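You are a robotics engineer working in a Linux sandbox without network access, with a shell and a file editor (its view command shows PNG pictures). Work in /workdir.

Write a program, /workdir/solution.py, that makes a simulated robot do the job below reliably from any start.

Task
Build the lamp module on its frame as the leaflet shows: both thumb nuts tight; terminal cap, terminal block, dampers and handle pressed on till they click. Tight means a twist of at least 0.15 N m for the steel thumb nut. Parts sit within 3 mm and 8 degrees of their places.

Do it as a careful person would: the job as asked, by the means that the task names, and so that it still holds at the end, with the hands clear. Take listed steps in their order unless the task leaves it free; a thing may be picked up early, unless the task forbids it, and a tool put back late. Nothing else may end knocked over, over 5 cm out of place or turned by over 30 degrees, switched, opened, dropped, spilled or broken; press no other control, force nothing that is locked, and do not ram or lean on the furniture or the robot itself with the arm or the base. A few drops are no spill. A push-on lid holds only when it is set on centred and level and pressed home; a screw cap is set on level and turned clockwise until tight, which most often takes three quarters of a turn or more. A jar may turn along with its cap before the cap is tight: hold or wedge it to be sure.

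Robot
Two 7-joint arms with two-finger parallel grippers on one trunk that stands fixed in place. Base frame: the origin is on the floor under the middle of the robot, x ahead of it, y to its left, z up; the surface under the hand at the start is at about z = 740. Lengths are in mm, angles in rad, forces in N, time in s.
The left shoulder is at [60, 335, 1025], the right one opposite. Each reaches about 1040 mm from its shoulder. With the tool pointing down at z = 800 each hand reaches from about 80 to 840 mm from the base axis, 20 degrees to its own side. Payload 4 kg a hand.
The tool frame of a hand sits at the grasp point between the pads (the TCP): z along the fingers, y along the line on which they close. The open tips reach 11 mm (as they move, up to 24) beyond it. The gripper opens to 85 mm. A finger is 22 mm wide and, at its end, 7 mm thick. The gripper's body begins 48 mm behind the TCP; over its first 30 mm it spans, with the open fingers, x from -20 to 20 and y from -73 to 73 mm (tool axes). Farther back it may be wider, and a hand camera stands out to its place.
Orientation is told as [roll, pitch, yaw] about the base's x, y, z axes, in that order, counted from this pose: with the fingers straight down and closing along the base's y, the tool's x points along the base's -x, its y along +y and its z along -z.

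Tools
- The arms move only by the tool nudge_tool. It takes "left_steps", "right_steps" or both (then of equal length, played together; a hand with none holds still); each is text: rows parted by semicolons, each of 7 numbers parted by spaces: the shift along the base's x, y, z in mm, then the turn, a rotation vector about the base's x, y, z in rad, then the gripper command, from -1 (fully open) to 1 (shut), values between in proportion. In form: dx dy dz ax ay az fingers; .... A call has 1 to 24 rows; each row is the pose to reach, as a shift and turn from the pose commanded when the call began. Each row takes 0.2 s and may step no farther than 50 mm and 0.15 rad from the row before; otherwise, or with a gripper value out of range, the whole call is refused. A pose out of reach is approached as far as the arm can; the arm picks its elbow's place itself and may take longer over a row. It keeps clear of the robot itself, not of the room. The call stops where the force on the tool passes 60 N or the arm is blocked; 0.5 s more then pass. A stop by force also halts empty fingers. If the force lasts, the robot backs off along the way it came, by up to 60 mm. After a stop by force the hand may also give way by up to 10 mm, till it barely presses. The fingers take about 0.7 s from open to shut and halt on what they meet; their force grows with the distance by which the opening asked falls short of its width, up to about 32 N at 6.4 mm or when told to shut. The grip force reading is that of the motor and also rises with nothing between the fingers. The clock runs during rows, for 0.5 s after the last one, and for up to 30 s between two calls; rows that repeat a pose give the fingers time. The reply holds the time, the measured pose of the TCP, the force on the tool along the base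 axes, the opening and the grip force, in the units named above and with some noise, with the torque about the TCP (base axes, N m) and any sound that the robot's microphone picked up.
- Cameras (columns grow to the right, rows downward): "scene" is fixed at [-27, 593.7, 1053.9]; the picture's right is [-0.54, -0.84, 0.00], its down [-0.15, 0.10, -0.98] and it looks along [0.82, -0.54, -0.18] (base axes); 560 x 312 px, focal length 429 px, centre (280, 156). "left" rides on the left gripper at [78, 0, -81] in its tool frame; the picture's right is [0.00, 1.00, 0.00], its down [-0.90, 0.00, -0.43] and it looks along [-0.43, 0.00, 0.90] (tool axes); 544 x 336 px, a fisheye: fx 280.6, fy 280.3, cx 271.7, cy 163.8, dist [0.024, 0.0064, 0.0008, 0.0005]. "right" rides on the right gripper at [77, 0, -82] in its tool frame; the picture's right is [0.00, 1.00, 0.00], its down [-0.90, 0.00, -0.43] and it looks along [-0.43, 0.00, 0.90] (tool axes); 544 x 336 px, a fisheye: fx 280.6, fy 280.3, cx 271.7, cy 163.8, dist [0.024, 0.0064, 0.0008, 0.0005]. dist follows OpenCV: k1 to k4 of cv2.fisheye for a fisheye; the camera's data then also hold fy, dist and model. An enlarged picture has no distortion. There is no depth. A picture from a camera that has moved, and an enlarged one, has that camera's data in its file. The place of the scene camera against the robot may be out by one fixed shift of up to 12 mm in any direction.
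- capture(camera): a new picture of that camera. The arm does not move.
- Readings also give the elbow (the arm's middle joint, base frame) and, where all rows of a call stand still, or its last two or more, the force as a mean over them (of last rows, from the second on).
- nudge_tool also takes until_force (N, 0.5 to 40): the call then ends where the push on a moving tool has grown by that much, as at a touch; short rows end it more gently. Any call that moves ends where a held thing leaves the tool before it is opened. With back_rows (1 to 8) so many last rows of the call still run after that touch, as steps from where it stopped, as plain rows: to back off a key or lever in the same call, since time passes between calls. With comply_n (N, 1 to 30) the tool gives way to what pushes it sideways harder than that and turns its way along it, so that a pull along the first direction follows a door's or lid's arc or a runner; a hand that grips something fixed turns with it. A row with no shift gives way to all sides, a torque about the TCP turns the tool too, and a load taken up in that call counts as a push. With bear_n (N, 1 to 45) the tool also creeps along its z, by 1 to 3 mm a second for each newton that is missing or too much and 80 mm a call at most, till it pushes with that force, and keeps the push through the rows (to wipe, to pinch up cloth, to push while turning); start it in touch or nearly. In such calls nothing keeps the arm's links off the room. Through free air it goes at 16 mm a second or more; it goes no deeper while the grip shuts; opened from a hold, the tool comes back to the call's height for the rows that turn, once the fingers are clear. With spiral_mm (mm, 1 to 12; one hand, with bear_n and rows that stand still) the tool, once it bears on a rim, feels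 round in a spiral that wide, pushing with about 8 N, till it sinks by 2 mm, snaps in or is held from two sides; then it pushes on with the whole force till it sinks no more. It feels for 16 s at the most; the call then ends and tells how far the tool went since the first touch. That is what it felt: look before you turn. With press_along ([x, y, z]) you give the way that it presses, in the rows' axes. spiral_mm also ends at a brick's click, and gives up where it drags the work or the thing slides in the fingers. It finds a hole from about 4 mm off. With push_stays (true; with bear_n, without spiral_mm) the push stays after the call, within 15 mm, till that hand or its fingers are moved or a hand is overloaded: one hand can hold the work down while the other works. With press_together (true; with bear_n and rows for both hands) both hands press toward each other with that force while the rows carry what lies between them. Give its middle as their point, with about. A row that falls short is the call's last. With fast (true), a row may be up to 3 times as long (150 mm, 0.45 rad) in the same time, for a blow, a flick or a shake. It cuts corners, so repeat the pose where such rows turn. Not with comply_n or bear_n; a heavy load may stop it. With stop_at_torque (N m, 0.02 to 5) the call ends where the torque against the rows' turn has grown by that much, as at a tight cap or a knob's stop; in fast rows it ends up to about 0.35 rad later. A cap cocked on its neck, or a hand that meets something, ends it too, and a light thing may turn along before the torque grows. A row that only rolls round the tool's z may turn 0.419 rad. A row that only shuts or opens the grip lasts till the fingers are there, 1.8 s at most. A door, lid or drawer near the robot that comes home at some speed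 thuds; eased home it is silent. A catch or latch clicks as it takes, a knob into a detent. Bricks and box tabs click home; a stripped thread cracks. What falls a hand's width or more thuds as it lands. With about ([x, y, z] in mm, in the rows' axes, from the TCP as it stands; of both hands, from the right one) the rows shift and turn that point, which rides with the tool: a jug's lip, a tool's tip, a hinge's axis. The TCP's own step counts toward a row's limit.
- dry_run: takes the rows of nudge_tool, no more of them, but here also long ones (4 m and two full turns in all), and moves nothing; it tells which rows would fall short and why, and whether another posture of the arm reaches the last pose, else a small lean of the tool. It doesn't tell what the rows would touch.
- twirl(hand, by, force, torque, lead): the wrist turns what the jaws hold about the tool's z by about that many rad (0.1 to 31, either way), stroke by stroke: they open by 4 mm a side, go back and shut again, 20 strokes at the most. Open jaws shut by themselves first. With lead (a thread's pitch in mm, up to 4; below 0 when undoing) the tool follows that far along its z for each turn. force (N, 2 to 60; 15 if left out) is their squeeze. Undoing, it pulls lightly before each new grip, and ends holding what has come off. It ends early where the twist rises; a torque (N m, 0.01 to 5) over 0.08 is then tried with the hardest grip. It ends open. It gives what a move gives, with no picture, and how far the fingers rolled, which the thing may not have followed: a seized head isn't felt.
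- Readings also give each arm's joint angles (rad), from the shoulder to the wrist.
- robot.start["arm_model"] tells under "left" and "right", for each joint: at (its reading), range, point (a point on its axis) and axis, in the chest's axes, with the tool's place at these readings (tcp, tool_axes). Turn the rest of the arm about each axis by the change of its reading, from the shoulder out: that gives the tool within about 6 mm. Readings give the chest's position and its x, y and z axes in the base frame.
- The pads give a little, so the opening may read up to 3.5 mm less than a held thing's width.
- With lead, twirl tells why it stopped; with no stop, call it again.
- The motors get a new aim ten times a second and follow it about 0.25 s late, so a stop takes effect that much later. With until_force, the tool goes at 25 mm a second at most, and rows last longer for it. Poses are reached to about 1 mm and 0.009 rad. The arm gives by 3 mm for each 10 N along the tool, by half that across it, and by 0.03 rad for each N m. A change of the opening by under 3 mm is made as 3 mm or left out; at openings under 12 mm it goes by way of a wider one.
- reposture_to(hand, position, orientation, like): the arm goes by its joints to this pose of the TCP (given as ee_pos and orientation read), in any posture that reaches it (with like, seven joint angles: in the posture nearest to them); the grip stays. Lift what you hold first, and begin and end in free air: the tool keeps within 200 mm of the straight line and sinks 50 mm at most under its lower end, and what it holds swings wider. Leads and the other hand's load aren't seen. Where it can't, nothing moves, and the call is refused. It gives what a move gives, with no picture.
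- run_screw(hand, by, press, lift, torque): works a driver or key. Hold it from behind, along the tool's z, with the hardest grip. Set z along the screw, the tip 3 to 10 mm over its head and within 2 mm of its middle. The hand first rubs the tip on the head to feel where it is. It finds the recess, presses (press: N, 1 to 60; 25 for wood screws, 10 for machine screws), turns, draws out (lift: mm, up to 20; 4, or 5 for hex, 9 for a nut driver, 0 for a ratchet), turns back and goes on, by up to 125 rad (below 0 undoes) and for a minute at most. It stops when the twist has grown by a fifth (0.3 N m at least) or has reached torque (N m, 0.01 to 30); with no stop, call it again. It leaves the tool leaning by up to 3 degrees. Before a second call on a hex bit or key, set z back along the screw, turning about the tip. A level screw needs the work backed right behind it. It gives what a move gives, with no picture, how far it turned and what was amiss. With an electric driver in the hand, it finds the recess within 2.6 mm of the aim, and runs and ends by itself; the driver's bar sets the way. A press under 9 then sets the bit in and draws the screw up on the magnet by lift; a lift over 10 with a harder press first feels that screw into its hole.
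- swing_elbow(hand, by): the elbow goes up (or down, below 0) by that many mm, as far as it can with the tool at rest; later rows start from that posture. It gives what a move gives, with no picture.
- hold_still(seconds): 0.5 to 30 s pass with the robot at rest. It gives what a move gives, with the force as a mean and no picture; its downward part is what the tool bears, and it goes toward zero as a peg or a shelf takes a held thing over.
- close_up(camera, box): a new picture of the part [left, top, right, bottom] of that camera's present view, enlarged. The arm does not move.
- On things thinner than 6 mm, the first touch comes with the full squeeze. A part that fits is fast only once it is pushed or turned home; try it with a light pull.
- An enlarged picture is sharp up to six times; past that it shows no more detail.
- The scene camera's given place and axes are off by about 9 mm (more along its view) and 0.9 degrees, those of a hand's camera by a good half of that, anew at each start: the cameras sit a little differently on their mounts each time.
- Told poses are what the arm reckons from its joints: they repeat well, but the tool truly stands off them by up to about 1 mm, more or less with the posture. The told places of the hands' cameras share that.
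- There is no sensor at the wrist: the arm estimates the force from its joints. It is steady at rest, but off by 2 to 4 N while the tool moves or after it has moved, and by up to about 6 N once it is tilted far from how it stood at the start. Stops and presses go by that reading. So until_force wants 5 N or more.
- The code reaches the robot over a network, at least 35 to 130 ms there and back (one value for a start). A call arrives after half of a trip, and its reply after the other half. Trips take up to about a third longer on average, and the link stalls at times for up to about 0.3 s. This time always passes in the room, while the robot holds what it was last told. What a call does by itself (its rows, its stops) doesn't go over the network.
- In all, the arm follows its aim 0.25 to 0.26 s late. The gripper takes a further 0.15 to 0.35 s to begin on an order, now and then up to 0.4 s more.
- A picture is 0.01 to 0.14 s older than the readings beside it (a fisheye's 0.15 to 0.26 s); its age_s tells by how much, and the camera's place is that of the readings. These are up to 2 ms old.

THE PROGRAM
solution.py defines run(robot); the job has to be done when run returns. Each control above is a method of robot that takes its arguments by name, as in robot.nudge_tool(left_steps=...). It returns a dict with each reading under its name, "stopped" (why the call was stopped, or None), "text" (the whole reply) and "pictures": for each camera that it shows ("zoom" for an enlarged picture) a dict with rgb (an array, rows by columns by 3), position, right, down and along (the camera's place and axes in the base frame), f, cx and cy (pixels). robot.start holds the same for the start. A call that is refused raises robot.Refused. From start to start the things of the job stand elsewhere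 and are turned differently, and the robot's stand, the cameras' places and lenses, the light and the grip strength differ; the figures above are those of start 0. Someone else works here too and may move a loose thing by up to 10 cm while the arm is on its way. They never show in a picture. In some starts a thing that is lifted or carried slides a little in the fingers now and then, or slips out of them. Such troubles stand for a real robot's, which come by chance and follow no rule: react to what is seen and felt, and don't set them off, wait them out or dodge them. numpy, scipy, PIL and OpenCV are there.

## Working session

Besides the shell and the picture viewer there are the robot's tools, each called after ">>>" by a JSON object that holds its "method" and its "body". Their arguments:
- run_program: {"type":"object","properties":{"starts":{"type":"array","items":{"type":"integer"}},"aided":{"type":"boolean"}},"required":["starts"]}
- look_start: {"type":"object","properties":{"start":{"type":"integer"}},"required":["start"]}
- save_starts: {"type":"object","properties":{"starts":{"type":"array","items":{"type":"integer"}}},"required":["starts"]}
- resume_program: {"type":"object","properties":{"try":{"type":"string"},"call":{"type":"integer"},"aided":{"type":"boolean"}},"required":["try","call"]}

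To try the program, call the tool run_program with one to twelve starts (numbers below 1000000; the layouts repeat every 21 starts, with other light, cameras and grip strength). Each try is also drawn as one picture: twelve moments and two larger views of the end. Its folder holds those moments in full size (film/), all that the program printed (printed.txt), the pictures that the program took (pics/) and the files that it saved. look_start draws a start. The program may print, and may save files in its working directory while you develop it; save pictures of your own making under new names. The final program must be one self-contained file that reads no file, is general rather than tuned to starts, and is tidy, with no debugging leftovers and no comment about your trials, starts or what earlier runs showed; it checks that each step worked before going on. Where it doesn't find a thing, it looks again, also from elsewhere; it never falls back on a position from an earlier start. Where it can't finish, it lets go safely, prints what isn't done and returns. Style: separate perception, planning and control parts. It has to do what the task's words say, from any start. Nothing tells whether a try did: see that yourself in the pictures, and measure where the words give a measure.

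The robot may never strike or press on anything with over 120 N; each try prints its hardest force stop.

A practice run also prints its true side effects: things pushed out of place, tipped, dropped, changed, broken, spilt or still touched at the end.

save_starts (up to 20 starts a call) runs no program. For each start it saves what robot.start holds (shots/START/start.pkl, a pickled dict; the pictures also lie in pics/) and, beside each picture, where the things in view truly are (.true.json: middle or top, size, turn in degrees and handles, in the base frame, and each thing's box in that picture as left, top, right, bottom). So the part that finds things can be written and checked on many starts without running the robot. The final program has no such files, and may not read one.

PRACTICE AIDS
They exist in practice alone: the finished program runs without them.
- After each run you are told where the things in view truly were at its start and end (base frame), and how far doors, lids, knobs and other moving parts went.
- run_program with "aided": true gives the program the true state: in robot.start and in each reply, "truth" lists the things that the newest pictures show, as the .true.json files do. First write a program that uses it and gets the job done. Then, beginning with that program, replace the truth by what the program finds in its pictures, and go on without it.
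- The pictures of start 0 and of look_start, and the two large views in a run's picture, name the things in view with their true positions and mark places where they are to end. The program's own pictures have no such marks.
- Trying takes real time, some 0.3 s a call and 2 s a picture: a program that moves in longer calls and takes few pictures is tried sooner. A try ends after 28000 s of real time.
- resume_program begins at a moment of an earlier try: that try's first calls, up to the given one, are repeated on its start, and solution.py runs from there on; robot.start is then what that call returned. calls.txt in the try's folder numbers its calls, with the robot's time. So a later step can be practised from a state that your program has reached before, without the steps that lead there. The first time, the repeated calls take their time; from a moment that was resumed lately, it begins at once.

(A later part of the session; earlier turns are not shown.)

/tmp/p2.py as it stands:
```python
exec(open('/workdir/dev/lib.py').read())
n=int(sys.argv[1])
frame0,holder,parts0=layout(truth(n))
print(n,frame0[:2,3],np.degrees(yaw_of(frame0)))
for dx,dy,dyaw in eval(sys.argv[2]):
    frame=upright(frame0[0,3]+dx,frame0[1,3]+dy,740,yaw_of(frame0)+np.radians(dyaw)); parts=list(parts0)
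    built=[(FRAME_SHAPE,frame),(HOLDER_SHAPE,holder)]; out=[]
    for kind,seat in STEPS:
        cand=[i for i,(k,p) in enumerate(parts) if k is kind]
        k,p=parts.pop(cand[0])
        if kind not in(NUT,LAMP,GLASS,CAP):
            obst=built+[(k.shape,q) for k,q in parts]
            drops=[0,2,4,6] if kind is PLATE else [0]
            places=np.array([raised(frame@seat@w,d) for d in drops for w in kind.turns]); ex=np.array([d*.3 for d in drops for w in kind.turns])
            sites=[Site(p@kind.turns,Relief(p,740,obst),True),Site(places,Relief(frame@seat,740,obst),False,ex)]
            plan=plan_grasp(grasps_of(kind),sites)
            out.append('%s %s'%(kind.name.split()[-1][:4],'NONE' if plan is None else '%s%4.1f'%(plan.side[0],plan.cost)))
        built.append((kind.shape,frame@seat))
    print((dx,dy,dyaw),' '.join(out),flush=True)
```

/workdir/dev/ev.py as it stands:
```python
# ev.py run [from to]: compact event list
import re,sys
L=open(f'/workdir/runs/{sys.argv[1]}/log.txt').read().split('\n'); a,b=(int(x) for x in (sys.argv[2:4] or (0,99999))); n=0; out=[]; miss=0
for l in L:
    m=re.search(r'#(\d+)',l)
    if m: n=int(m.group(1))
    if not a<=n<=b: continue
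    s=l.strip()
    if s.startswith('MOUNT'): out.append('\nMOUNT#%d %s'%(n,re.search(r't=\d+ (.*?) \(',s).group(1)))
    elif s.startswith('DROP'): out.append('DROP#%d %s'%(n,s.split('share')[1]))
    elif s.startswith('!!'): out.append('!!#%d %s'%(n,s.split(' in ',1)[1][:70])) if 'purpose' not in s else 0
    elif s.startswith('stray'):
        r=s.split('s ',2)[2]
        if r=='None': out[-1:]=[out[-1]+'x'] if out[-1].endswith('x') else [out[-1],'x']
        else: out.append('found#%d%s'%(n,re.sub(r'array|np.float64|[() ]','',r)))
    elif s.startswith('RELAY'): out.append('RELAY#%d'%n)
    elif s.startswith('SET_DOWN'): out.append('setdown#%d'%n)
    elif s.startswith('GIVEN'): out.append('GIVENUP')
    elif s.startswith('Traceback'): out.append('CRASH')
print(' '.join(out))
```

```bash
cd /workdir && ls runs/022_start66 | head -50; python3 dev/ev.py 022_start66; python3 dev/ev.py 022_start60; python3 dev/ev.py 022_start63; ls runs/022_start66/o04[0-3]*; ls runs/022_start60/o05[5-6]*
```

```text
all.txt
calls.txt
film
film.png
fits.pkl
log.txt
o0048_frame.jpg
o0052_frame.jpg
o0057_frame.jpg
o0062_frame.jpg
o0067_frame.jpg
o0072_glass.jpg
o0077_glass.jpg
o0081_glass.jpg
o0173_frame.jpg
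o0194_glass.jpg
o0199_glass.jpg
o0285_frame.jpg
o0306_glass.jpg
o0311_glass.jpg
o0315_glass.jpg
o0406_frame.jpg
o0427_glass.jpg
o0515_frame.jpg
o0536_glass.jpg
p0005.pkl
p0008.pkl
p0013.pkl
p0016.pkl
p0019.pkl
p0022.pkl
p0025.pkl
p0029.pkl
p0032.pkl
p0035.pkl
p0038.pkl
p0041.pkl
p0044.pkl
p0048.pkl
p0052.pkl
p0057.pkl
p0062.pkl
p0067.pkl
p0072.pkl
p0077.pkl
p0081.pkl
p0094.pkl
p0097.pkl
p0100.pkl
p0105.pkl

MOUNT#67 front glass CRASH setdown#84 found#189[549.9,100.,745.],0.0 
MOUNT#189 front glass !!#201 insert: the left hand was stopped: stopped in row 11 (left hand): the  found#301[596.9,49.7,745.],0.0 
MOUNT#301 front glass CRASH setdown#318 found#422[551.3,100.7,745.],0.0 
MOUNT#422 front glass !!#430 grip: the fingers did not close on the front glass !!#431 clear_hands: the left hand was stopped: stopped in row 4 (left hand):  found#531[551.7,92.,745.],0.0 
MOUNT#531 front glass !!#539 grip: the fingers did not close on the front glass !!#540 clear_hands: the left hand was stopped: stopped in row 4 (left hand): 

MOUNT#67 front glass !!#79 insert: the left hand was stopped: stopped in row 13 (left hand): the  found#180[587.2,36.7,745.],0.0 found#197[496.5,22.8,747.5],90.0 
MOUNT#197 front glass CRASH setdown#213 found#318[520.4,114.6,745.],0.0 
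MOUNT#318 front glass CRASH setdown#335 found#440[520.7,115.2,745.],0.0 
MOUNT#440 front glass !!#452 insert: the left hand was stopped: stopped in row 13 (left hand): the  found#553[519.3,79.8,745.],0.0 
MOUNT#553 front glass !!#561 grip: the fingers did not close on the front glass !!#562 clear_hands: the left hand was stopped: stopped in row 4 (left hand): 

MOUNT#67 front glass CRASH setdown#84 found#191[549.6,69.8,745.],0.0 
MOUNT#191 front glass CRASH setdown#208 found#315[550.2,69.2,745.],0.0 
MOUNT#315 front glass CRASH setdown#332 found#439[550.5,70.5,745.],0.0 
MOUNT#439 front glass CRASH setdown#456 found#563[550.3,69.6,745.],0.0 
MOUNT#563 front glass CRASH setdown#580 found#687[549.3,69.5,745.],0.0 
MOUNT#687 front glass !!#699 insert: the left hand was stopped: stopped in row 9 (left hand): the h
runs/022_start66/o0406_frame.jpg
runs/022_start66/o0427_glass.jpg
runs/022_start60/o0558_glass.jpg
```

```bash
cd /workdir && cat dev/mont.py; python3 dev/mont.py /tmp/m.png 3 0.8 runs/022_start66/o0072_glass.jpg runs/022_start66/o0306_glass.jpg runs/022_start66/o0427_glass.jpg runs/022_start66/o0536_glass.jpg runs/022_start60/o0558_glass.jpg runs/022_start66/o0311_glass.jpg; grep -n "fit@\(306\|311\|427\|536\|72\|77\) " runs/022_start66/log.txt; grep -n "fit@558" runs/022_start60/log.txt
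```

```text
import cv2,numpy as np,sys
out,cols,scale=sys.argv[1],int(sys.argv[2]),float(sys.argv[3])
ims=[cv2.imread(f) for f in sys.argv[4:]]
ims=[cv2.resize(i,None,fx=scale,fy=scale,interpolation=cv2.INTER_AREA if scale<1 else cv2.INTER_CUBIC) for i in ims]
h=max(i.shape[0] for i in ims);w=max(i.shape[1] for i in ims)
rows=(len(ims)+cols-1)//cols
M=np.zeros((rows*h,cols*w,3),np.uint8)
for k,i in enumerate(ims):
    M[k//cols*h:k//cols*h+i.shape[0],k%cols*w:k%cols*w+i.shape[1]]=i
    cv2.putText(M,sys.argv[4+k].split('/')[-1][:-4],(k%cols*w+3,k//cols*h+12),0,0.42,(0,255,255),1)
cv2.imwrite(out,M)
20:      fit@72 glass (625.46 231.07 739.42 | -0.002 0.003 2.052) d=[-0.48 -0.29 -0.36] turn=[-0.003 -0.002 -0.008] s=0.83
21:      fit@77 glass (625.57 231.04 739.41 | -0.002 0.001 2.050) d=[-0.09 -0.13 -0.01] turn=[ 0.002 -0.001  0.001] s=0.86
91:      fit@306 glass (596.13 49.65 739.76 | 0.001 -0.001 -1.391) d=[-0.76 -0.09 -0.24] turn=[0.001 0.001 0.001] s=0.76
92:      fit@311 glass (596.43 49.68 739.86 | 0.001 -0.005 -1.391) d=[ 0.11 -0.    0.1 ] turn=[0.003 0.003 0.   ] s=0.79
145:      fit@427 glass (551.87 100.90 739.26 | -0.005 -0.000 3.141) d=[ 0.54  0.23 -0.74] turn=[ 0.    -0.005  0.007] s=0.82
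161:      fit@536 glass (552.52 92.14 739.31 | -0.005 -0.000 3.133) d=[ 0.82  0.18 -0.69] turn=[ 0.    -0.005  0.001] s=0.82
165:      fit@558 glass (519.55 79.91 740.04 | -0.001 -0.001 -2.949) d=[0.26 0.07 0.04] turn=[ 0.001 -0.001 -0.   ] s=0.82
```

View /tmp/m.png

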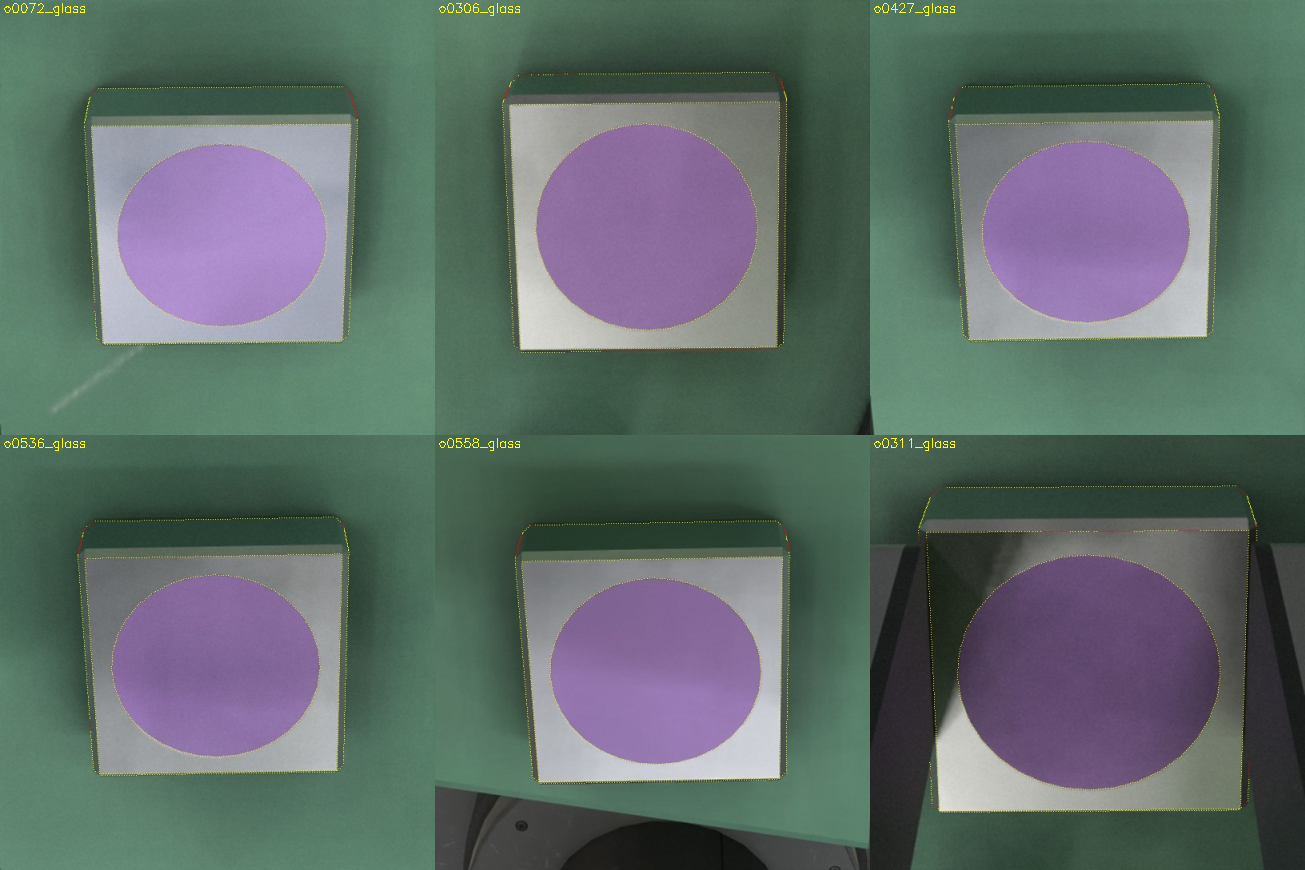

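```bash
cd /workdir && cat > /tmp/g.py <<'E'
import re,glob,sys
rows=[]
for d in sorted(glob.glob('/workdir/runs/02[0-2]*/'))+sorted(glob.glob('/workdir/runs/018*/')):
    try: L=open(d+'log.txt').read().split('\n'); A={int(l.split()[0][1:]):l for l in open(d+'all.txt')}
    except: continue
    for i,l in enumerate(L):
        if l.startswith('  GRIP') and 'front glass' in l:
            n=int(re.search(r'#(\d+)',l).group(1)); plan=re.search(r'plan\[(.*)\]',l).group(1)
            # find the approach call
            k=next((k for k in range(n+1,n+14) if k in A and "'until_force': 10" in A[k]),None)
            if k is None: continue
            z=float(re.search(r'pos=\[[^,]*, [^,]*, ([^\]]*)\]',A[k]).group(1)); z2=float(re.search(r'pos=\[[^,]*, [^,]*, ([^\]]*)\]',A[k+1]).group(1))
            xy=re.search(r'pos=\[([^,]*, [^,]*),',A[k]).group(1)
            gap=re.search(r'gap=([\d.]+)',A[k+1]).group(1)
            out='ok'
            for j in range(k+1,k+8):
                if j in A and 'left the tool' in A[j]: out='LEFT@%d '%(j-k)+re.search(r'row \d+',A[j]).group(0); break
            g2=[re.search(r'gap=([\d.]+)',A[j]).group(1) for j in range(k+2,k+7) if j in A]
            ld=next((m for m in L[i:i+8] if 'load #' in m),'')
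            print(d.split('/')[-2][1:],n,plan.replace('w32 ','').replace('tip',''),xy,z,z2,gap,out,g2[-1:],ld.split('(')[-1][:17])
E
python3 /tmp/g.py | sed -e 's/_start/_/' -e 's/  */ /g' | cut -c1-150
```

```text
20_43 67 left [0. 0. 6.] lean0.00 c2.8 562.1, 85.2 769.7 770.4 32.0 ok ['32.0'] 0.30 0.09 29.92 |
20_43 177 left [0. 0. 6.] lean0.00 c2.8 553.3, 52.9 770.3 770.6 32.0 ok ['32.0'] 0.28 -0.21 29.94 
20_45 66 left [0. 0. 6.] lean0.00 c2.8 625.5, 230.9 769.0 768.9 32.0 ok ['32.0'] -0.37 -0.19 29.30
20_45 183 left [0. 0. 6.] lean0.00 c2.8 608.3, 233.8 769.6 769.6 32.0 ok ['32.0'] -0.90 -0.12 30.04
20_46 67 left [-4. 0. 6.] lean0.27 c2.8 560.9, 107.5 769.0 768.9 32.0 ok ['32.0'] -5.24 -0.07 27.83
20_46 182 left [0. 0. 6.] lean0.00 c6.9 700.7, 46.8 778.2 778.7 32.0 ok ['32.0'] -0.13 0.07 29.48 
21_48 66 left [0. 0. 6.] lean0.00 c2.8 551.0, 135.6 769.5 769.5 32.0 ok ['32.0'] 0.41 -0.10 29.71 
21_49 74 left [0. 0. 6.] lean0.00 c2.8 550.8, 143.3 769.0 769.3 31.9 ok ['31.9'] -0.07 -0.29 29.44
21_51 117 left [0. 0. 6.] lean0.00 c2.8 547.5, 206.1 769.9 770.1 31.9 ok ['31.9'] 0.34 0.08 30.23 |
21_52 73 left [0. 0. 6.] lean0.00 c2.8 564.3, 191.9 769.3 769.9 32.0 ok ['32.0'] -0.63 -0.34 29.43
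21_54 67 left [0. 0. 6.] lean0.00 c2.8 604.3, 200.8 769.4 769.7 31.9 ok ['31.9'] -0.47 -0.02 29.90
21_55 67 left [-4. 0. 6.] lean0.27 c2.8 638.4, 215.4 769.3 769.2 32.0 ok ['32.0'] -5.56 -0.12 28.35
22_57 66 left [-4. 0. 6.] lean0.27 c2.8 608.7, 159.7 768.0 768.1 32.0 ok ['32.0'] -5.57 0.05 28.17 
22_57 188 left [-4. 0. 6.] lean0.27 c2.8 549.2, 117.2 767.8 768.1 32.0 ok ['32.0'] -5.17 0.16 28.35 
22_57 310 left [-4. 0. 6.] lean0.27 c2.8 547.1, 113.6 768.5 768.9 32.0 ok ['32.0'] -5.60 -0.20 29.11
22_57 434 left [-4. 0. 6.] lean0.27 c2.8 548.6, 117.5 768.0 768.2 32.0 ok ['32.0'] -5.75 0.26 28.51 
22_57 556 left [-4. 0. 6.] lean0.27 c2.8 549.8, 116.5 768.1 768.3 32.0 ok ['32.0'] -5.87 0.17 28.63 
22_57 678 left [-4. 0. 6.] lean0.27 c2.8 547.6, 113.6 768.2 768.5 32.0 ok ['32.0'] -5.16 0.10 28.82 
22_58 172 left [0. 0. 6.] lean0.00 c2.8 641.0, 225.5 770.0 769.9 31.8 ok ['31.8'] -1.51 -0.29 29.53
22_58 295 left [0. 0. 6.] lean0.00 c2.8 550.1, 53.8 769.7 770.0 31.8 ok ['31.8'] 0.53 -0.08 29.90 
22_58 419 left [0. 0. 6.] lean0.00 c2.8 551.4, 55.3 769.5 769.8 31.8 ok ['31.8'] -0.28 -0.17 29.41
22_58 543 left [0. 0. 6.] lean0.00 c2.8 550.8, 55.0 770.2 770.0 31.8 ok ['31.8'] 0.14 0.13 29.63 |
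22_58 667 left [0. 0. 6.] lean0.00 c2.8 550.3, 54.9 770.1 770.3 31.8 ok ['31.8'] -0.14 -0.33 29.96
22_59 52 left [-4. 0. 6.] lean0.27 c2.8 574.8, 137.5 768.8 769.0 32.0 ok ['32.0'] -5.94 -0.26 28.35
22_59 174 left [-4. 0. 6.] lean0.27 c2.8 548.2, 38.8 769.0 769.1 32.0 ok ['32.0'] -5.61 -0.42 28.45
22_59 299 left [-4. 0. 6.] lean0.27 c2.8 547.5, 40.1 769.0 769.1 32.0 ok ['32.0'] -5.92 -0.57 28.24
22_59 424 left [-4. 0. 6.] lean0.27 c2.8 548.0, 39.3 769.3 769.2 32.0 ok ['32.0'] -5.64 -0.63 28.55
22_59 549 left [-4. 0. 6.] lean0.27 c2.8 547.3, 39.3 768.6 768.8 32.0 ok ['32.0'] -5.31 -0.61 28.22
22_59 674 left [-4. 0. 6.] lean0.27 c2.8 546.3, 40.4 769.4 769.3 32.0 ok ['32.0'] -5.34 -0.48 28.73
22_60 67 left [0. 0. 6.] lean0.00 c2.8 615.1, 191.4 769.8 769.8 32.1 LEFT@5 row 13 ['0.0'] 0.64 0.10 29.65 |
22_60 197 right [-4. 0. 6.] lean0.09 c4.4 585.3, 38.0 770.3 771.0 32.1 ok ['32.1'] -3.60 -0.06 30.22
22_60 318 left [0. 0. 6.] lean0.00 c2.8 520.4, 114.4 769.5 769.5 32.1 ok ['32.1'] 0.63 0.21 29.37 |
22_60 440 left [0. 0. 6.] lean0.00 c2.8 520.2, 115.0 769.5 769.9 32.1 LEFT@5 row 13 ['0.0'] 0.54 -0.09 29.56 
22_60 553 left [0. 0. 6.] lean0.00 c2.8 519.9, 79.2 769.7 773.6 0.0 LEFT@2 row 4 ['0.0'] 
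22_61 66 left [0. 0. 6.] lean0.00 c2.8 563.1, 78.5 769.4 769.6 31.9 ok ['31.9'] 0.47 0.04 29.16 |
22_61 189 left [0. 0. 6.] lean0.00 c2.8 535.2, 70.0 769.9 770.2 31.9 ok ['31.9'] -0.06 0.41 29.90 
22_61 312 left [0. 0. 6.] lean0.00 c2.8 535.4, 69.1 769.8 769.7 31.9 ok ['31.9'] -0.53 -0.07 29.08
22_61 435 left [0. 0. 6.] lean0.00 c2.8 535.0, 60.8 769.5 769.7 31.9 ok ['31.9'] 0.60 -0.03 29.35 
22_61 558 left [0. 0. 6.] lean0.00 c2.8 534.8, 70.3 769.5 770.0 31.9 ok ['31.9'] -0.39 0.17 29.43 
22_61 681 left [0. 0. 6.] lean0.00 c2.8 535.2, 70.5 770.5 770.0 31.9 ok ['31.9'] -0.13 -0.20 29.10
22_62 52 left [0. 0. 6.] lean0.00 c2.8 615.2, 146.9 769.4 769.7 32.1 ok ['32.1'] 0.12 -0.12 29.74 
22_62 174 left [0. 0. 6.] lean0.00 c2.8 564.3, 69.4 769.7 769.1 32.1 ok ['32.1'] 0.22 0.01 29.13 |
22_62 297 left [0. 0. 6.] lean0.00 c2.8 565.0, 70.4 769.3 769.3 32.1 ok ['32.1'] -0.04 -0.13 29.17
22_62 420 left [0. 0. 6.] lean0.00 c2.8 566.0, 69.4 769.8 769.7 32.1 ok ['32.1'] 0.27 0.01 29.65 |
22_62 543 left [0. 0. 6.] lean0.00 c2.8 565.3, 70.0 769.8 769.8 32.1 ok ['32.1'] -0.44 0.09 29.87 
22_62 666 left [0. 0. 6.] lean0.00 c2.8 564.9, 69.0 769.2 769.4 32.1 ok ['32.1'] -0.49 -0.44 29.41
22_63 67 left [0. 0. 6.] lean0.00 c2.8 589.0, 195.0 770.2 770.3 31.8 ok ['31.8'] -0.21 0.32 29.71 
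22_63 191 left [0. 0. 6.] lean0.00 c2.8 550.0, 70.4 769.8 770.0 31.8 ok ['31.8'] -0.36 0.39 29.57 
22_63 315 left [0. 0. 6.] lean0.00 c2.8 550.3, 69.6 769.0 769.6 31.8 ok ['31.8'] 0.60 -0.12 29.07 
22_63 439 left [0. 0. 6.] lean0.00 c2.8 550.5, 70.7 769.6 769.8 31.8 ok ['31.8'] -0.07 0.20 29.56 
22_63 563 left [0. 0. 6.] lean0.00 c2.8 550.2, 70.3 769.6 769.9 31.8 ok ['31.8'] 0.17 0.18 29.16 |
22_63 687 left [0. 0. 6.] lean0.00 c2.8 549.2, 70.0 769.3 769.6 31.8 LEFT@5 row 9 ['0.0'] -0.37 0.13 29.57 
22_64 67 left [0. 0. 6.] lean0.00 c2.8 560.9, 83.9 770.1 770.2 31.9 ok ['31.9'] -0.75 -0.09 30.15
22_64 190 left [0. 0. 6.] lean0.00 c2.8 535.2, 39.8 769.4 769.5 31.9 ok ['31.9'] 0.41 0.02 29.29 |
22_64 314 left [0. 0. 6.] lean0.00 c2.8 535.4, 40.0 769.4 769.6 31.9 ok ['31.9'] -0.04 -0.04 29.44
22_64 438 left [0. 0. 6.] lean0.00 c2.8 535.8, 39.5 769.7 769.8 31.9 ok ['31.9'] 0.08 0.12 29.55 |
22_64 562 left [0. 0. 6.] lean0.00 c2.8 535.9, 39.4 769.9 769.8 31.9 ok ['31.9'] 0.59 0.00 29.52 |
22_64 686 left [0. 0. 6.] lean0.00 c2.8 536.1, 40.6 770.0 770.4 31.9 ok ['31.9'] 0.38 0.15 30.44 |
22_65 66 left [-4. 0. 6.] lean0.27 c2.8 621.0, 177.1 768.5 769.2 31.9 ok ['31.9'] -4.43 -0.00 28.61
22_65 188 left [-4. 0. 6.] lean0.27 c2.8 563.0, 190.1 769.8 769.9 31.9 ok ['31.9'] -5.09 -0.31 28.83
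22_65 311 left [-4. 0. 6.] lean0.27 c2.8 563.9, 192.1 768.6 768.8 31.9 ok ['31.9'] -5.59 -0.04 27.67
22_65 432 left [-4. 0. 6.] lean0.27 c2.8 563.8, 190.5 770.0 770.2 31.9 ok ['31.9'] -5.87 -0.40 29.11
22_65 555 left [-4. 0. 6.] lean0.27 c2.8 563.1, 189.4 768.2 768.7 31.9 ok ['31.9'] -5.19 -0.24 28.07
22_65 678 left [-4. 0. 6.] lean0.27 c2.8 562.8, 191.1 769.2 769.5 31.9 ok ['31.9'] -6.10 -0.11 28.28
22_66 67 left [0. 0. 6.] lean0.00 c2.8 625.6, 231.3 769.8 770.1 31.9 ok ['31.9'] 0.10 0.14 29.55 |
22_66 189 left [0. 0. 6.] lean0.00 c2.8 549.4, 98.7 770.2 770.5 31.9 LEFT@5 row 11 ['0.0'] -0.87 -0.29 30.16
22_66 301 right [-4. 0. 6.] lean0.18 c2.8 596.2, 49.5 768.9 769.0 31.9 ok ['31.9'] -5.18 0.11 29.02 
22_66 422 left [0. 0. 6.] lean0.00 c2.8 551.8, 100.8 770.2 773.7 0.0 LEFT@2 row 4 ['62.9'] 
22_66 531 left [0. 0. 6.] lean0.00 c2.8 552.8, 92.2 769.9 773.8 0.0 LEFT@2 row 4 ['0.0'] 
22_67 66 left [-4. 0. 6.] lean0.27 c2.8 562.0, 108.5 769.2 769.4 31.8 ok ['31.8'] -4.78 -0.03 28.53
22_67 188 left [-4. 0. 6.] lean0.27 c2.8 563.1, 98.8 769.6 769.9 31.8 ok ['31.8'] -5.22 0.04 28.70 
22_67 311 left [-4. 0. 6.] lean0.27 c2.8 563.1, 100.9 769.5 769.8 31.8 ok ['31.8'] -6.27 -0.33 28.42
22_67 434 left [-4. 0. 6.] lean0.27 c2.8 562.5, 99.7 770.3 770.4 31.8 ok ['31.8'] -5.43 -0.26 29.24
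22_67 556 left [-4. 0. 6.] lean0.27 c2.8 564.5, 103.0 769.7 770.0 31.8 ok ['31.8'] -4.44 0.02 29.15 
22_67 681 left [-4. 0. 6.] lean0.27 c2.8 564.1, 98.8 770.3 770.0 31.8 ok ['31.8'] -5.79 -0.31 28.69
22_68 68 left [0. 0. 6.] lean0.00 c2.8 664.9, 198.0 769.3 769.6 32.0 ok ['32.0'] -0.08 -0.26 29.48
22_68 192 left [0. 0. 6.] lean0.00 c2.8 535.0, 101.5 769.9 770.3 32.0 ok ['32.0'] 0.02 -0.19 29.90 
22_68 317 left [0. 0. 6.] lean0.00 c2.8 535.3, 100.8 769.1 769.5 32.0 ok ['32.0'] -0.63 -0.22 29.19
22_68 442 left [0. 0. 6.] lean0.00 c2.8 534.5, 99.4 769.6 769.9 32.0 ok ['32.0'] -0.56 0.04 29.69 
22_68 566 left [0. 0. 6.] lean0.00 c2.8 535.1, 100.7 768.5 768.9 32.0 ok ['32.0'] -0.40 -0.16 28.58
22_68 692 left [0. 0. 6.] lean0.00 c2.8 534.6, 99.0 769.4 769.5 32.0 ok ['32.0'] 0.00 -0.18 29.38 
18_22 66 left [0. 0. 6.] lean0.00 c2.8 561.6, 84.4 771.0 771.2 32.0 ok ['32.0'] -0.56 -0.34 30.11
18_23 105 left [-4. 0. 6.] lean0.27 c2.8 673.8, 223.2 768.7 769.3 32.0 ok ['32.0'] -5.43 0.19 28.16 
18_25 66 left [-4. 0. 6.] lean0.27 c2.8 561.9, 107.0 770.0 770.3 32.0 ok ['32.0'] -5.88 -0.27 28.98
18_26 68 left [0. 0. 6.] lean0.00 c2.8 665.3, 198.1 769.6 769.9 32.0 ok ['32.0'] 0.29 -0.31 29.75 
18_27 66 left [0. 0. 6.] lean0.00 c2.8 550.4, 135.3 769.6 770.0 31.9 ok ['31.9'] 0.69 -0.20 30.36 
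18_28 68 left [0. 0. 6.] lean0.00 c2.8 549.6, 141.9 769.3 769.6 32.0 ok ['32.0'] -0.15 0.13 29.36 
18_30 67 left [0. 0. 6.] lean0.00 c2.8 548.0, 205.3 769.3 769.3 0.0 ok ['64.8'] 
18_30 109 left [0. 0. 6.] lean0.00 c2.8 582.0, 123.7 769.5 769.7 31.9 ok ['31.9'] -0.36 0.10 29.52 
18_31 80 left [0. 0. 6.] lean0.00 c2.8 563.7, 193.4 768.6 768.9 32.0 ok ['32.0'] 0.48 -0.32 29.00 
18_32 52 left [0. 0. 6.] lean0.00 c2.8 640.0, 194.8 769.8 769.9 32.0 ok ['32.0'] -0.13 -0.28 30.03
18_33 66 left [0. 0. 6.] lean0.00 c2.8 604.7, 203.2 770.5 770.6 31.9 ok ['31.9'] 0.54 0.01 29.84 |
18_34 66 left [-4. 0. 6.] lean0.27 c2.8 637.9, 215.2 769.1 769.2 32.0 ok ['32.0'] -6.10 0.19 28.79 
18_35 67 left [0. 0. 6.] lean0.00 c2.8 537.4, 128.6 769.6 769.5 31.9 ok ['31.9'] -0.42 -0.44 29.11
```

```bash
cd /workdir && cat src/b_models.py; python3 dev/sum.py 018_ 021_ | cut -c1-420
```

```text
# ======================================================================================================
# What the things look like.  Each has its origin under its middle; the frame has it under the lamp's place.
# ======================================================================================================

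BOTH = (-1, 1)
TABLE = 740.0
FLOOR = 6.0
LABEL = (-54, 0, FLOOR)
STUDS = [(-38, 0), (38, 0)]


def slot_guides(x, y, half_long, half_short, top, along_x):
    boxes = []
    for s in BOTH:
        walls = [(s * half_long, s * (half_long + 2.5), -half_short - 2.5, half_short + 2.5)]
        walls += [(s * (half_long - 3.8), s * half_long, q * half_short, q * (half_short + 2.5)) for q in BOTH]
        for u0, u1, v0, v1 in walls:
            if not along_x:
                u0, u1, v0, v1 = v0, v1, u0, u1
            boxes.append(box(x + u0, x + u1, y + v0, y + v1, FLOOR, top, 0.6))
    return boxes


def corner_guides(half, arm, top):
    return [wall for s in BOTH for q in BOTH
            for wall in (box(s * half, s * (half + 2.5), q * (half - arm), q * (half + 2.5), FLOOR, top, 0.6),
                         box(s * (half - arm), s * half, q * half, q * (half + 2.5), FLOOR, top, 0.6))]


def frame_shape():
    solids = [box(-84, 91, -45, 45, 0, FLOOR - 0.05, 0.8)]
    solids += [box(-84, 91, s * 42.5, s * 45, FLOOR, 10, 0.6) for s in BOTH]
    solids += [box(x, x + 2.5, -42.5, 42.5, FLOOR, 10, 0.6) for x in (-84, 88.5)]
    for x, y in STUDS:
        solids += [lathe(x, y, [(4.45, FLOOR), (4.45, 25.1)], 20), lathe(x, y, [(2.5, 25.1), (2.5, 36.5), (1.5, 38)], 20)]
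    solids += [lathe(x, s * y, [(2.97, FLOOR), (2.97, 14.6), (2, 16)], 20) for x, y in ((-70, 16), (-54, 31)) for s in BOTH]
    solids += corner_guides(16.6, 4.5, 10) + corner_guides(26.6, 5.5, 26)
    solids += [box(s * 20.2, s * 26.6, q * 20.2, q * 26.6, FLOOR, 20, 0.6) for s in BOTH for q in BOTH]
    solids += slot_guides(0, 35.5, 20.6, 3.1, 17, True) + slot_guides(0, -35.5, 20.6, 3.1, 17, True)
    solids += slot_guides(56, 0, 22.6, 6.1, 16, False) + slot_guides(76, 20, 12.6, 8.1, 13, False)
    solids += slot_guides(76, -20, 11.6, 3.1, 16, False)
    marks = [circle(x, s * 35, FLOOR + 0.15, 2.94, 20) for x in (-75, 40) for s in BOTH]
    marks += [rectangle(-61.1, -46.9, -3.55, 3.55, FLOOR + 0.05), circle(0, 0, FLOOR + 0.05, 13.93)]
    return Shape(solids, marks)


def holder_shape():
    slots = [(-55, 20.6, 3.1), (-20, 20.6, 3.1), (18, 22.6, 6.1), (55, 11.6, 3.1)]
    guides = [wall for x, half_long, half_short in slots for wall in slot_guides(x, 0, half_long + 0.5, half_short + 0.5, 17.5, False)]
    return Shape([box(-72, 72, -35, 35, 0, 7.5, 0.8)], hidden=guides, creases=False)


def plug_shape(radius, groove, bore):
    """A round push-on part with a groove at that height and a hole in its underside."""
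    return Shape([lathe(0, 0, [(radius, 0), (radius, groove)]), lathe(0, 0, [(radius, groove + 0.2), (radius, 15.2), (radius - 0.8, 16)])],
                 [circle(0, 0, 0, bore, 20)[::-1]], creases=False)


FRAME_SHAPE = frame_shape()
HOLDER_SHAPE = holder_shape()
DOME = [(22.4 * np.cos(a), 6.1 + 28.2 * np.sin(a)) for a in np.linspace(0.02, 1.16, 14)]
GLASS_SHAPE = Shape([box(-16, 16, -16, 16, 0, 10, 1.0)],
                    [circle(0, 0, 10.1, 12.75), rectangle(-15.1, 15.1, -15.1, 15.1, 10.01),
                     circle(0, 0, -0.1, 12.75)[::-1], rectangle(-15.1, 15.1, -15.1, 15.1, -0.01)[::-1]], creases=False)
LAMP_SHAPE = Shape([box(-26, 26, -26, 26, 0, 6.4, 0.85), lathe(0, 0, DOME), lathe(0, 0, [(9, 31), (9, 47.1), (8.45, 47.7)]),
              lathe(0, 0, [(2.32, 47.7), (2.32, 54.7), (1.25, 56)], 16)], creases=False)
SCREEN_SHAPE = Shape([box(-20, 20, -2.5, 2.5, 0, 28, 0.87)]
                     + [box(x - 0.53, x + 0.53, -3.5, 3.5, 4.2, 23.8) for x in (np.arange(12) - 5.5) * 2.583],
                     [panel(-16, 16, s * 2.52, 4, 24) for s in BOTH])
PLATE_SHAPE = Shape([box(-46, 46, -28.9, 28.9, 0, 3, 0.3)] + [box(-17.4, 17.4, s * 26.8, s * 29, 3, 14, 0.3) for s in BOTH],
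              [circle(0, 0, 3, 23.67), circle(-38, 0, 3, 3.13, 20), circle(38, 0, 3, 3.13, 20)], creases=False)
NUT_SHAPE = Shape([lathe(0, 0, [(7.5, 0), (7.5, 2.65)]), lathe(0, 0, [(5.47, 2.65), (5.47, 20.2)]),
             lathe(0, 0, [(11.28, 20.2), (11.28, 30)])], [circle(0, 0, 30, 2.69, 20), circle(0, 0, 0, 2.69, 20)[::-1]])
CAP_SHAPE = plug_shape(7.96, 9.6, 2.9)
DUCT_SHAPE = Shape([box(-22, 22, -5.53, 5.53, 0, 32, 0.87)] + [box(-16, 16, -6.4, 6.4, z, z + 1.64) for z in 11.33 + 4 * np.arange(4)],
                   [panel(-16, 16, s * 5.58, max(z, 10.1), min(z + 2.36, 26.15)) for z in 8.97 + 4 * np.arange(5) for s in BOTH],
                   creases=False)
BLOCK_SHAPE = Shape([box(-7.5, 7.5, -12, 12, 0, 24, 0.65)],
              [circle(0, s * 6.1, 24.05, r, 20) for s in BOTH for r in (2.2, 3.43)], creases=False)
CARD_SHAPE = Shape([box(-11, 11, -2.5, 2.5, 0, 28, 0.85), box(-4.4, 4.4, -3.2, 3.2, 14.1, 21.9)],
                   [panel(x - 1, x + 1, s * 2.55, 1.5, 8.6) for x in (-4.5, -1.5, 1.5, 4.5) for s in BOTH], creases=False)
DAMPER_SHAPE = plug_shape(7.47, 11.8, 3.35)
HANDLE_SHAPE = Shape([lathe(0, s * 16, [(5.96, 0), (5.96, 30.5)]) for s in BOTH] + [box(-6, 6, -22.95, 22.95, 28, 39.1, 2.55)],
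                     [circle(0, s * 16, 0, 3.2, 20)[::-1] for s in BOTH], creases=False)


def tip_depth(gap):
    """How far the finger tips stand beyond the TCP at this opening."""
    return np.sqrt(57 ** 2 - (gap / 2 - 6) ** 2) - 32.5


def finger_solids(gap, s, corner=4.7):
    """Pad (with corners of that radius), the rib behind it, knuckle and links of one finger, in tool axes."""
    y, tip = gap / 2, tip_depth(gap)
    outline = [(q * (11 - corner * (1 - np.cos(a))), corner * (1 - np.sin(a))) for q in BOTH for a in np.linspace(0, np.pi / 2, 5)]
    pad = [(x, s * (y + out), tip - up) for x, up in outline + [(-11, 37.4), (11, 37.4)] for out in (0, 6.6)]
    rib = [(q * 7.5, s * (y + out), tip - up) for q in BOTH
           for out, up in ((6.6, 7.1), (10.85, 7.1), (13.25, 10.7), (13.25, 36), (6.6, 36))]
    knuckle = [(q * 14, s * (y + out), tip - up) for q in BOTH
               for out, up in ((1, 38), (14, 36.5), (28, 41), (32, 47), (1, 52), (32, 52))]
    links = [(q * 14, s * (y + out), tip - 52) for q in BOTH for out in (1, 32)]
    links += [(q * 20, s * (y + out), tip - 62) for q in BOTH for out in (0, 38)]
    links += [(q * 20, s * out, -85) for q in BOTH for out in (6, 72)]
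    return [np.array(points) for points in (pad, rib, knuckle, links)]


HAND_BODY = [box(-20, 20, -42, 42, -48, -95), box(-42, 42, -44, 44, -92, -190),
             box(56, 102, -20, 20, -74, -122), box(-58, -28, -20, 20, -76, -138)]


@functools.lru_cache(maxsize=64)
def _fingers_shape(gap):
    left, right = finger_solids(gap, -1), finger_solids(gap, 1)
    return Shape(left[:2] + right[:2], hidden=left[2:] + right[2:])


def fingers_shape(gap):
    return _fingers_shape(round(gap, 1))
22 scre:RETRY#184++ plat:RETRY#234 !nut#252(thumb nut is not where it was) p23 duct:RETRY#693 bloc:RETRY#729 p17 card#766 slid[-1.1 0.3 0.02] p15 p14 p12
23 !glas#71(front glass is not where it was) cap#506 slid[-0.8 -0.2 0.08] p27 p17 card#628 slid[0.3 10.9 -0.02] damp#656 slid[-0.2 -3.9 0.01] !damp#657(damper lies awkwardly in hand) damp:RETRY#732++ p18 p27 p14
25 p18 p14 damp:RETRY#597 p15 p3 hand#683 slid[-0.3 3.1 0.00] p18
26 scre:RETRY#157 !nut#542(thumb nut does not come tight) p18 !duct#674(right hand was stopped: stopped in row) !duct#758(no air duct is seen) !duct#840(no air duct is seen)
27 scre:RETRY#182++ p13 bloc:RETRY#543+++ p22 p27 p21 p15
28 glas:RETRY#97 !lamp#114(lamp has slipped from fingers) !lamp#198(no lamp is seen) !lamp#280(no lamp is seen)
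30 !glas#75(fingers did not close on front glass) p19 p29 p22 p14 p15
31 !lamp#114(lamp is not where it was) scre:RETRY#235 !nut#594(thumb nut does not come tight) !nut#794(thumb nut does not come tight) !nut#991(thumb nut does not come tight)
32 !nut#507(thumb nut does not come tight) p27 duct:RETRY#687++++ p18 p30 p18 p27
33 scre:RETRY#184 plat#203 slid[1.0 0.2 0.01] p24 duct:RETRY#573 bloc:RETRY#608+ p24 card#653 slid[-0.5 -0.5 0.03] p15 p18 p19
34 p13 p17 card#595 slid[-0.3 -1.6 0.01] p20 damp:RETRY#686++++ !damp#719(damper does not go into its seat) damp:RETRY#794+ p16 p19
35 scre:RETRY#152++ p20 p21 p28 p14 p15
48 scre:RETRY#151 !scre#171(dropped on purpose) !plat#309(fingers did not close on clamp plate) !nut#454(dropped on purpose) !nut#647(dropped on purpose) !nut#959(no way is found to take thumb nut) !nut#1225(no way is found to take thumb nut) !nut#1323(no way is found to take thumb nut) p25 !bloc#1443(dropped on purpose) !bloc#1666(no way is found to take terminal block) !bloc#1854(terminal block has not stayed where
49 !nut#255(dropped on purpose) !nut#503(no way is found to take thumb nut) !nut#601(no way is found to take thumb nut) !nut#699(no way is found to take thumb nut) p20 duct#791 slid[-0.8 0.3 0.05] duct#799 slid[-2.5 -0.2 0.14] duct:RETRY#804++ duct#822 slid[1.0 0.1 -0.03]++++++++++ !duct#897(air duct does not go into its seat) duct:RETRY#1039++++++++++++ !duct#1131(air duct does not go into its seat) !duct#1639(no ai
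51 !scre#188(dropped on purpose) scre#336 slid[-0.2 3.5 0.00] !scre#365(dropped on purpose) !plat#555(dropped on purpose) !nut#723(dropped on purpose) !cap#867(dropped on purpose) p14 duct#1048 slid[-1.0 0.2 0.03] duct:RETRY#1053 p28 !card#1123(dropped on purpose) !card#1241(right hand was stopped: stopped in row) !damp#1432(dropped on purpose) p18 p21 !hand#1682(dropped on purpose) p26
52 !scre#141(dropped on purpose) scre:RETRY#273 !plat#323(dropped on purpose) !nut#466(dropped on purpose) nut#650 slid[-1.4 2.0 -0.01] p24 !duct#761(dropped on purpose) p19 p23 !damp#1029(dropped on purpose) p24 !hand#1231(dropped on purpose) p19
54 glas:RETRY#98++ !nut#272(dropped on purpose) !cap#500(dropped on purpose) p19 !duct#659(dropped on purpose) duct#817 slid[-0.5 0.9 0.03] duct#862 slid[-1.3 0.2 0.04] duct:RETRY#873++++ duct#905 slid[-0.9 -2.0 0.07]+++++ !bloc#960(dropped on purpose) p24 !card#1121(dropped on purpose) card:RETRY#1298 p28 !damp#1355(damper is not where it was) !damp#1471(dropped on purpose) p3 !damp#1620(damper is not down in its se
55 glas#83 slid[-1.0 2.2 0.05] scre#171 slid[-1.1 1.5 0.00] !plat#203(dropped on purpose) !plat#305(no way is found to take clamp plate) !plat#337(no way is found to take clamp plate) !plat#370(no way is found to take clamp plate) !nut#423(frame is not where it was) !nut#586(no way is found to take thumb nut) !nut#722(no way is found to take thumb nut) !nut#858(no way is found to take thumb nut) nut:RETRY#996++++++++
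```

```bash
cd /workdir && grep -h "^  GRIP" runs/018_*/log.txt | sed -E 's/.*t=[0-9]+ ([a-z ]+)\(.*plan\[(left|right) (w[0-9.]+) tip\[ *([^]]*)\] lean([-0-9.]+) c([0-9.]+)\]/\1|\3|\4|\5|\6/' | awk -F'|' '{n=split($3,a," +"); printf "%s %s z=%s lean=%s\n",$1,$2,a[3],$4}' | sort | uniq -c | awk '{printf "%s; ", $0} END {print ""}' | sed -e 's/  */ /g'; cat dev/p2.py | head -40
```

```text
 4 air duct w44 z=13. lean=0.00; 1 air duct w44 z=13. lean=0.09; 1 air duct w44 z=14.5 lean=0.18; 3 air duct w44 z=23.5 lean=0.27; 1 air duct w44 z=23.5 lean=0.45; 3 clamp plate w58 z=8. lean=0.09; 1 clamp plate w58 z=8. lean=0.27; 7 clamp plate w58 z=9.5 lean=0.00; 1 damper w15 z=6. lean=-0.09; 7 damper w15 z=6. lean=0.00; 3 damper w15 z=6. lean=0.09; 1 damper w15 z=7.5 lean=0.09; 8 damper w15 z=7.5 lean=0.18; 10 frame w58.2 z=18. lean=0.00; 1 frame w58.2 z=21. lean=0.27; 10 front glass w32 z=6. lean=0.00; 4 front glass w32 z=6. lean=0.27; 4 handle w46 z=28. lean=0.09; 1 handle w46 z=28. lean=0.27; 4 handle w46 z=28. lean=0.36; 9 hour counter card w5.5 z=12. lean=0.00; 4 lamp w18 z=33.5 lean=0.00; 7 lamp w18 z=35. lean=0.09; 1 lamp w18 z=36.5 lean=0.27; 1 lamp w18 z=38. lean=0.36; 2 terminal block w24 z=11. lean=0.09; 4 terminal block w24 z=11. lean=0.18; 2 terminal block w24 z=12.5 lean=0.27; 1 terminal block w24 z=15.5 lean=0.54; 1 terminal cap w16 z=4.5 lean=0.09; 6 terminal cap w16 z=4.5 lean=0.18; 2 terminal cap w16 z=6. lean=0.27; 1 terminal cap w16 z=7.5 lean=0.45; 10 thumb nut w22.6 z=18. lean=0.00; 12 thumb nut w22.6 z=19.5 lean=0.00; 1 thumb nut w22.6 z=19.5 lean=0.09; 5 vent screen w40 z=13.5 lean=0.00; 3 vent screen w40 z=16.5 lean=0.27; 1 vent screen w40 z=18. lean=0.54; 1 vent screen w40 z=19.5 lean=0.18; 1 vent screen w40 z=19.5 lean=0.27; 4 vent screen w40 z=19.5 lean=0.36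; 1 vent screen w40 z=19.5 lean=0.45; 1 vent screen w40 z=21. lean=0.27; 1 vent screen w40 z=21. lean=0.36; 2 vent screen w40 z=22.5 lean=0.36; 2 vent screen w40 z=22.5 lean=0.45; 
"""sequences of re-lays for random fallen parts"""
import sys; sys.path.insert(0,'/workdir/dev')
from lib import *
rng=np.random.default_rng(int(sys.argv[1])); 
for kind in (NUT,CAP,DAMPER,HANDLE,BLOCK,GLASS,SCREEN,DUCT,CARD):
  for tip in kind.tips:
    out=[]; t0=time.time()
    for n in range(int(sys.argv[2])):
        frame,holder,parts=layout(truth(int(rng.integers(20))))
        b=Bench(); b.frame=Thing(FRAME,frame); b.holder=Thing(HOLDER,holder); order=[k for k,_ in STEPS]; i=order.index(kind)
        b.built=STEPS[:i]; b.loose=[Thing(k,p) for k,p in parts if order.index(k)>i]
        home=[p for k,p in parts if k is kind][0]
        while True:
            xy=home[:2,3]+rng.uniform(-80,80,2); th=Thing(kind,upright(*xy,TABLE,rng.uniform(0,6.3))@kind.lying(tip))
            if 500<xy[0]<860 and not any(overlaps(th,o,25) for o in b.things()): break
        b.loose.append(th); s='(%d,%d h%.1f)'%(*xy,np.arctan2(th.place[1,2],th.place[0,2]))
        for m in range(5):
            p=plan_relaying(b,th)
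            if not p: s+=' FAIL'; break
            t=[p.places[k]@p.grasp.part_tool for k in (0,1)]
            s+=' %s%d c%.0f %.0f/%.0f'%(p.side[0],p.grasp.width,p.cost,*[np.degrees(tilt_of(x@DOWN)) for x in t])
            th.place=p.places[1]
            if tilt_of(th.place)<.1: break
        else: s+=' LOOP'
        out.append(s)
    print(kind.name,np.round(tip,1),'%.0fs'%(time.time()-t0),' | '.join(out),flush=True)
```

```bash
cd /workdir && ls dev; cat dev/lib.py | head -60; cat dev/p1.py; cat dev/sub.py
```

```text
ba0.py
ba1.py
build.py
cal1.py
calls.sh
devhooks.py
dfing.py
dframe.py
dframe2.py
dims.py
dparts.py
dparts2.py
dv.py
e1.py
e2.py
e3.py
e4.py
e5.py
ev.py
explib.py
g1.py
g10.py
g11.py
g2.py
g3.py
g4.py
g5.py
g6.py
g7.py
g8.py
g9.py
geo.py
l1.py
lib.py
log.sh
mk.sh
mkx.sh
mont.py
moves.py
p1.py
p2.py
r1.py
retry.py
s1.py
s2.py
s3.py
s4.py
s5.py
s6.py
slides.py
state9.py
sub.py
sum.py
t1.py
tr.py
x1.py
x2.py
x3.py
x4.py
x5.py
import json,glob,pickle,sys,time
for f in sorted(glob.glob('/workdir/src/*.py')): exec(compile(open(f).read(),f,'exec'))
NAMES={'front glass':GLASS,'reflector lamp':LAMP,'vent screen':SCREEN,'clamp plate':PLATE,'steel thumb nut':NUT,'terminal cap':CAP,'air duct':DUCT,'terminal block':BLOCK,'hour counter card':CARD,'blue damper':DAMPER,'lamp handle':HANDLE}
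def truth(n):
    seen={}
    for c in('scene','left','right'):
        for t in json.load(open(f'/workdir/shots/{n}/pics/000_{c}.true.json'))['things']: seen[(t['name'],tuple(t['centre']))]=t
    return list(seen.values())
def layout(things):
    parts=[];frame=holder=None
    for t in things:
        p=upright(*t['centre'][:2],t['foot_top_z'][0],np.radians(t['yaw']))
        if t['name']=='lamp frame': frame=p@pose((-3.5,0,0))
        elif t['name']=='slotted parts holder': holder=p
        elif t['name'] in NAMES: parts.append((NAMES[t['name']],p))
    if holder is None:
        d=[p for k,p in parts if k is DUCT][0]; holder=d@upright(0,17,-8,-np.pi/2)
    return frame,holder,parts
def load(f): return pickle.load(open(f,'rb'))
def montage(ims,cols,out='/tmp/m.png'):
    h=max(i.shape[0] for i in ims);w=max(i.shape[1] for i in ims)
    M=np.zeros((-(-len(ims)//cols)*h,cols*w,3),np.uint8)
    for k,i in enumerate(ims): M[k//cols*h:k//cols*h+i.shape[0],k%cols*w:k%cols*w+i.shape[1]]=i
    cv2.imwrite(out,M[:,:,::-1])
def survey_views(n,run='014'):
    d=load(f'/workdir/runs/{run}_start{n}/survey.pkl')
    views=[View(dict(p,rgb=cv2.imdecode(p['rgb'],1)),*d['mounts'][s],gap) for s,p,gap in d['tiles']]
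    seen={(t['name'],tuple(t['centre'])):t for t in d['truth']}
    return views,list(seen.values())
def loadall(f):
    out=[]
    with open(f,'rb') as h:
        while True:
            try: out.append(pickle.load(h))
            except EOFError: return out
def run_view(run,entry):
    n,tool,camera,gap=entry
    p=load(f'/workdir/runs/{run}/p{n:04d}.pkl'); v=View(dict(p,rgb=cv2.imdecode(p['rgb'],1)),np.eye(4),np.eye(4),gap)
    v.tool,v.camera,v.number=tool,camera,n
    return v
def run_fits(run): return loadall(f'/workdir/runs/{run}/fits.pkl')
def shape_of(name): return globals()[name.upper()+'_SHAPE']
def draw(view,shape,place,others=(),k=1,gain=1.0,im=None):
    t=Trace(view,shape,inverse(view.camera)@place,view.screens(others),0.6,3)
    if im is None: im=np.clip(cv2.resize(view.rgb,None,fx=k,fy=k,interpolation=cv2.INTER_CUBIC)*gain,0,255).astype(np.uint8)
    for p,q in zip(t.pixels,t.support(np.zeros(len(t.pixels)))):
        x,y=((p+.5)*k-.5).round().astype(int); im[y,x]=(255,0,0) if q<.4 else (255,255,0)
    return im
exec(open('/workdir/dev/lib.py').read())
t=touch((0,0,0),.5,0); print(apply(t.part_tool,hand_cloud(0))[np.argsort(apply(t.part_tool,hand_cloud(0))[:,2])[:2]].round(2))
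def desc(p):
    if p is None: return 'NONE'
    return '%s%.1f/%.2f'%(p.side[0],p.cost,np.arcsin(p.grasp.part_tool[2,0]))
for n in map(int,sys.argv[1:]):
    t0=time.time()
    frame,holder,parts=layout(truth(n))
    b=Bench(); b.frame=Thing(FRAME,frame); b.holder=Thing(HOLDER,holder); b.loose=[Thing(k,p) for k,p in parts]
    goal=plan_frame_place(b); out=[]
    if goal is not None:
        out.append('drag %s %s'%(desc(plan_transfer(b,b.frame,goal)),(goal-frame)[:2,3].round())); b.frame.place=goal
    out.append('%s %.0f|'%(b.frame.place[:2,3].round(),np.degrees(yaw_of(b.frame.place))))
    for kind,seat in STEPS:
        th=[t for t in b.loose if t.kind is kind]
        if not th: continue
        goal=b.frame.place@seat
        p=plan_transfer(b,th[0],goal); b.loose.remove(th[0])
        if p is None or p.cost>5: out.append('%s %s'%(kind.name.split()[-1][:4],desc(p)))
        if kind is NUT:
            r=plan_turning(b,Thing(NUT,goal)); h=r and plan_holding(b,*r); out.append('screw '+('NONE' if not r else desc(r[0])+str(r[1])+' '+desc(h)+(' camz%.0f'%(apply(h.tool,[98,0,-78])[2]-740) if h else '')))
        if 0:
            p=plan_press(b,Thing(kind,goal)); out.append('p '+desc(p))
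        b.built.append((kind,seat))
    print(n,'%.0fs'%(time.time()-t0),' '.join(out),flush=True)
def sub(f,*pairs):
    s=open('/workdir/'+f).read()
    for a,b in pairs:
        assert s.count(a)==1,(f,a,s.count(a))
        s=s.replace(a,b)
    open('/workdir/'+f,'w').write(s)
```

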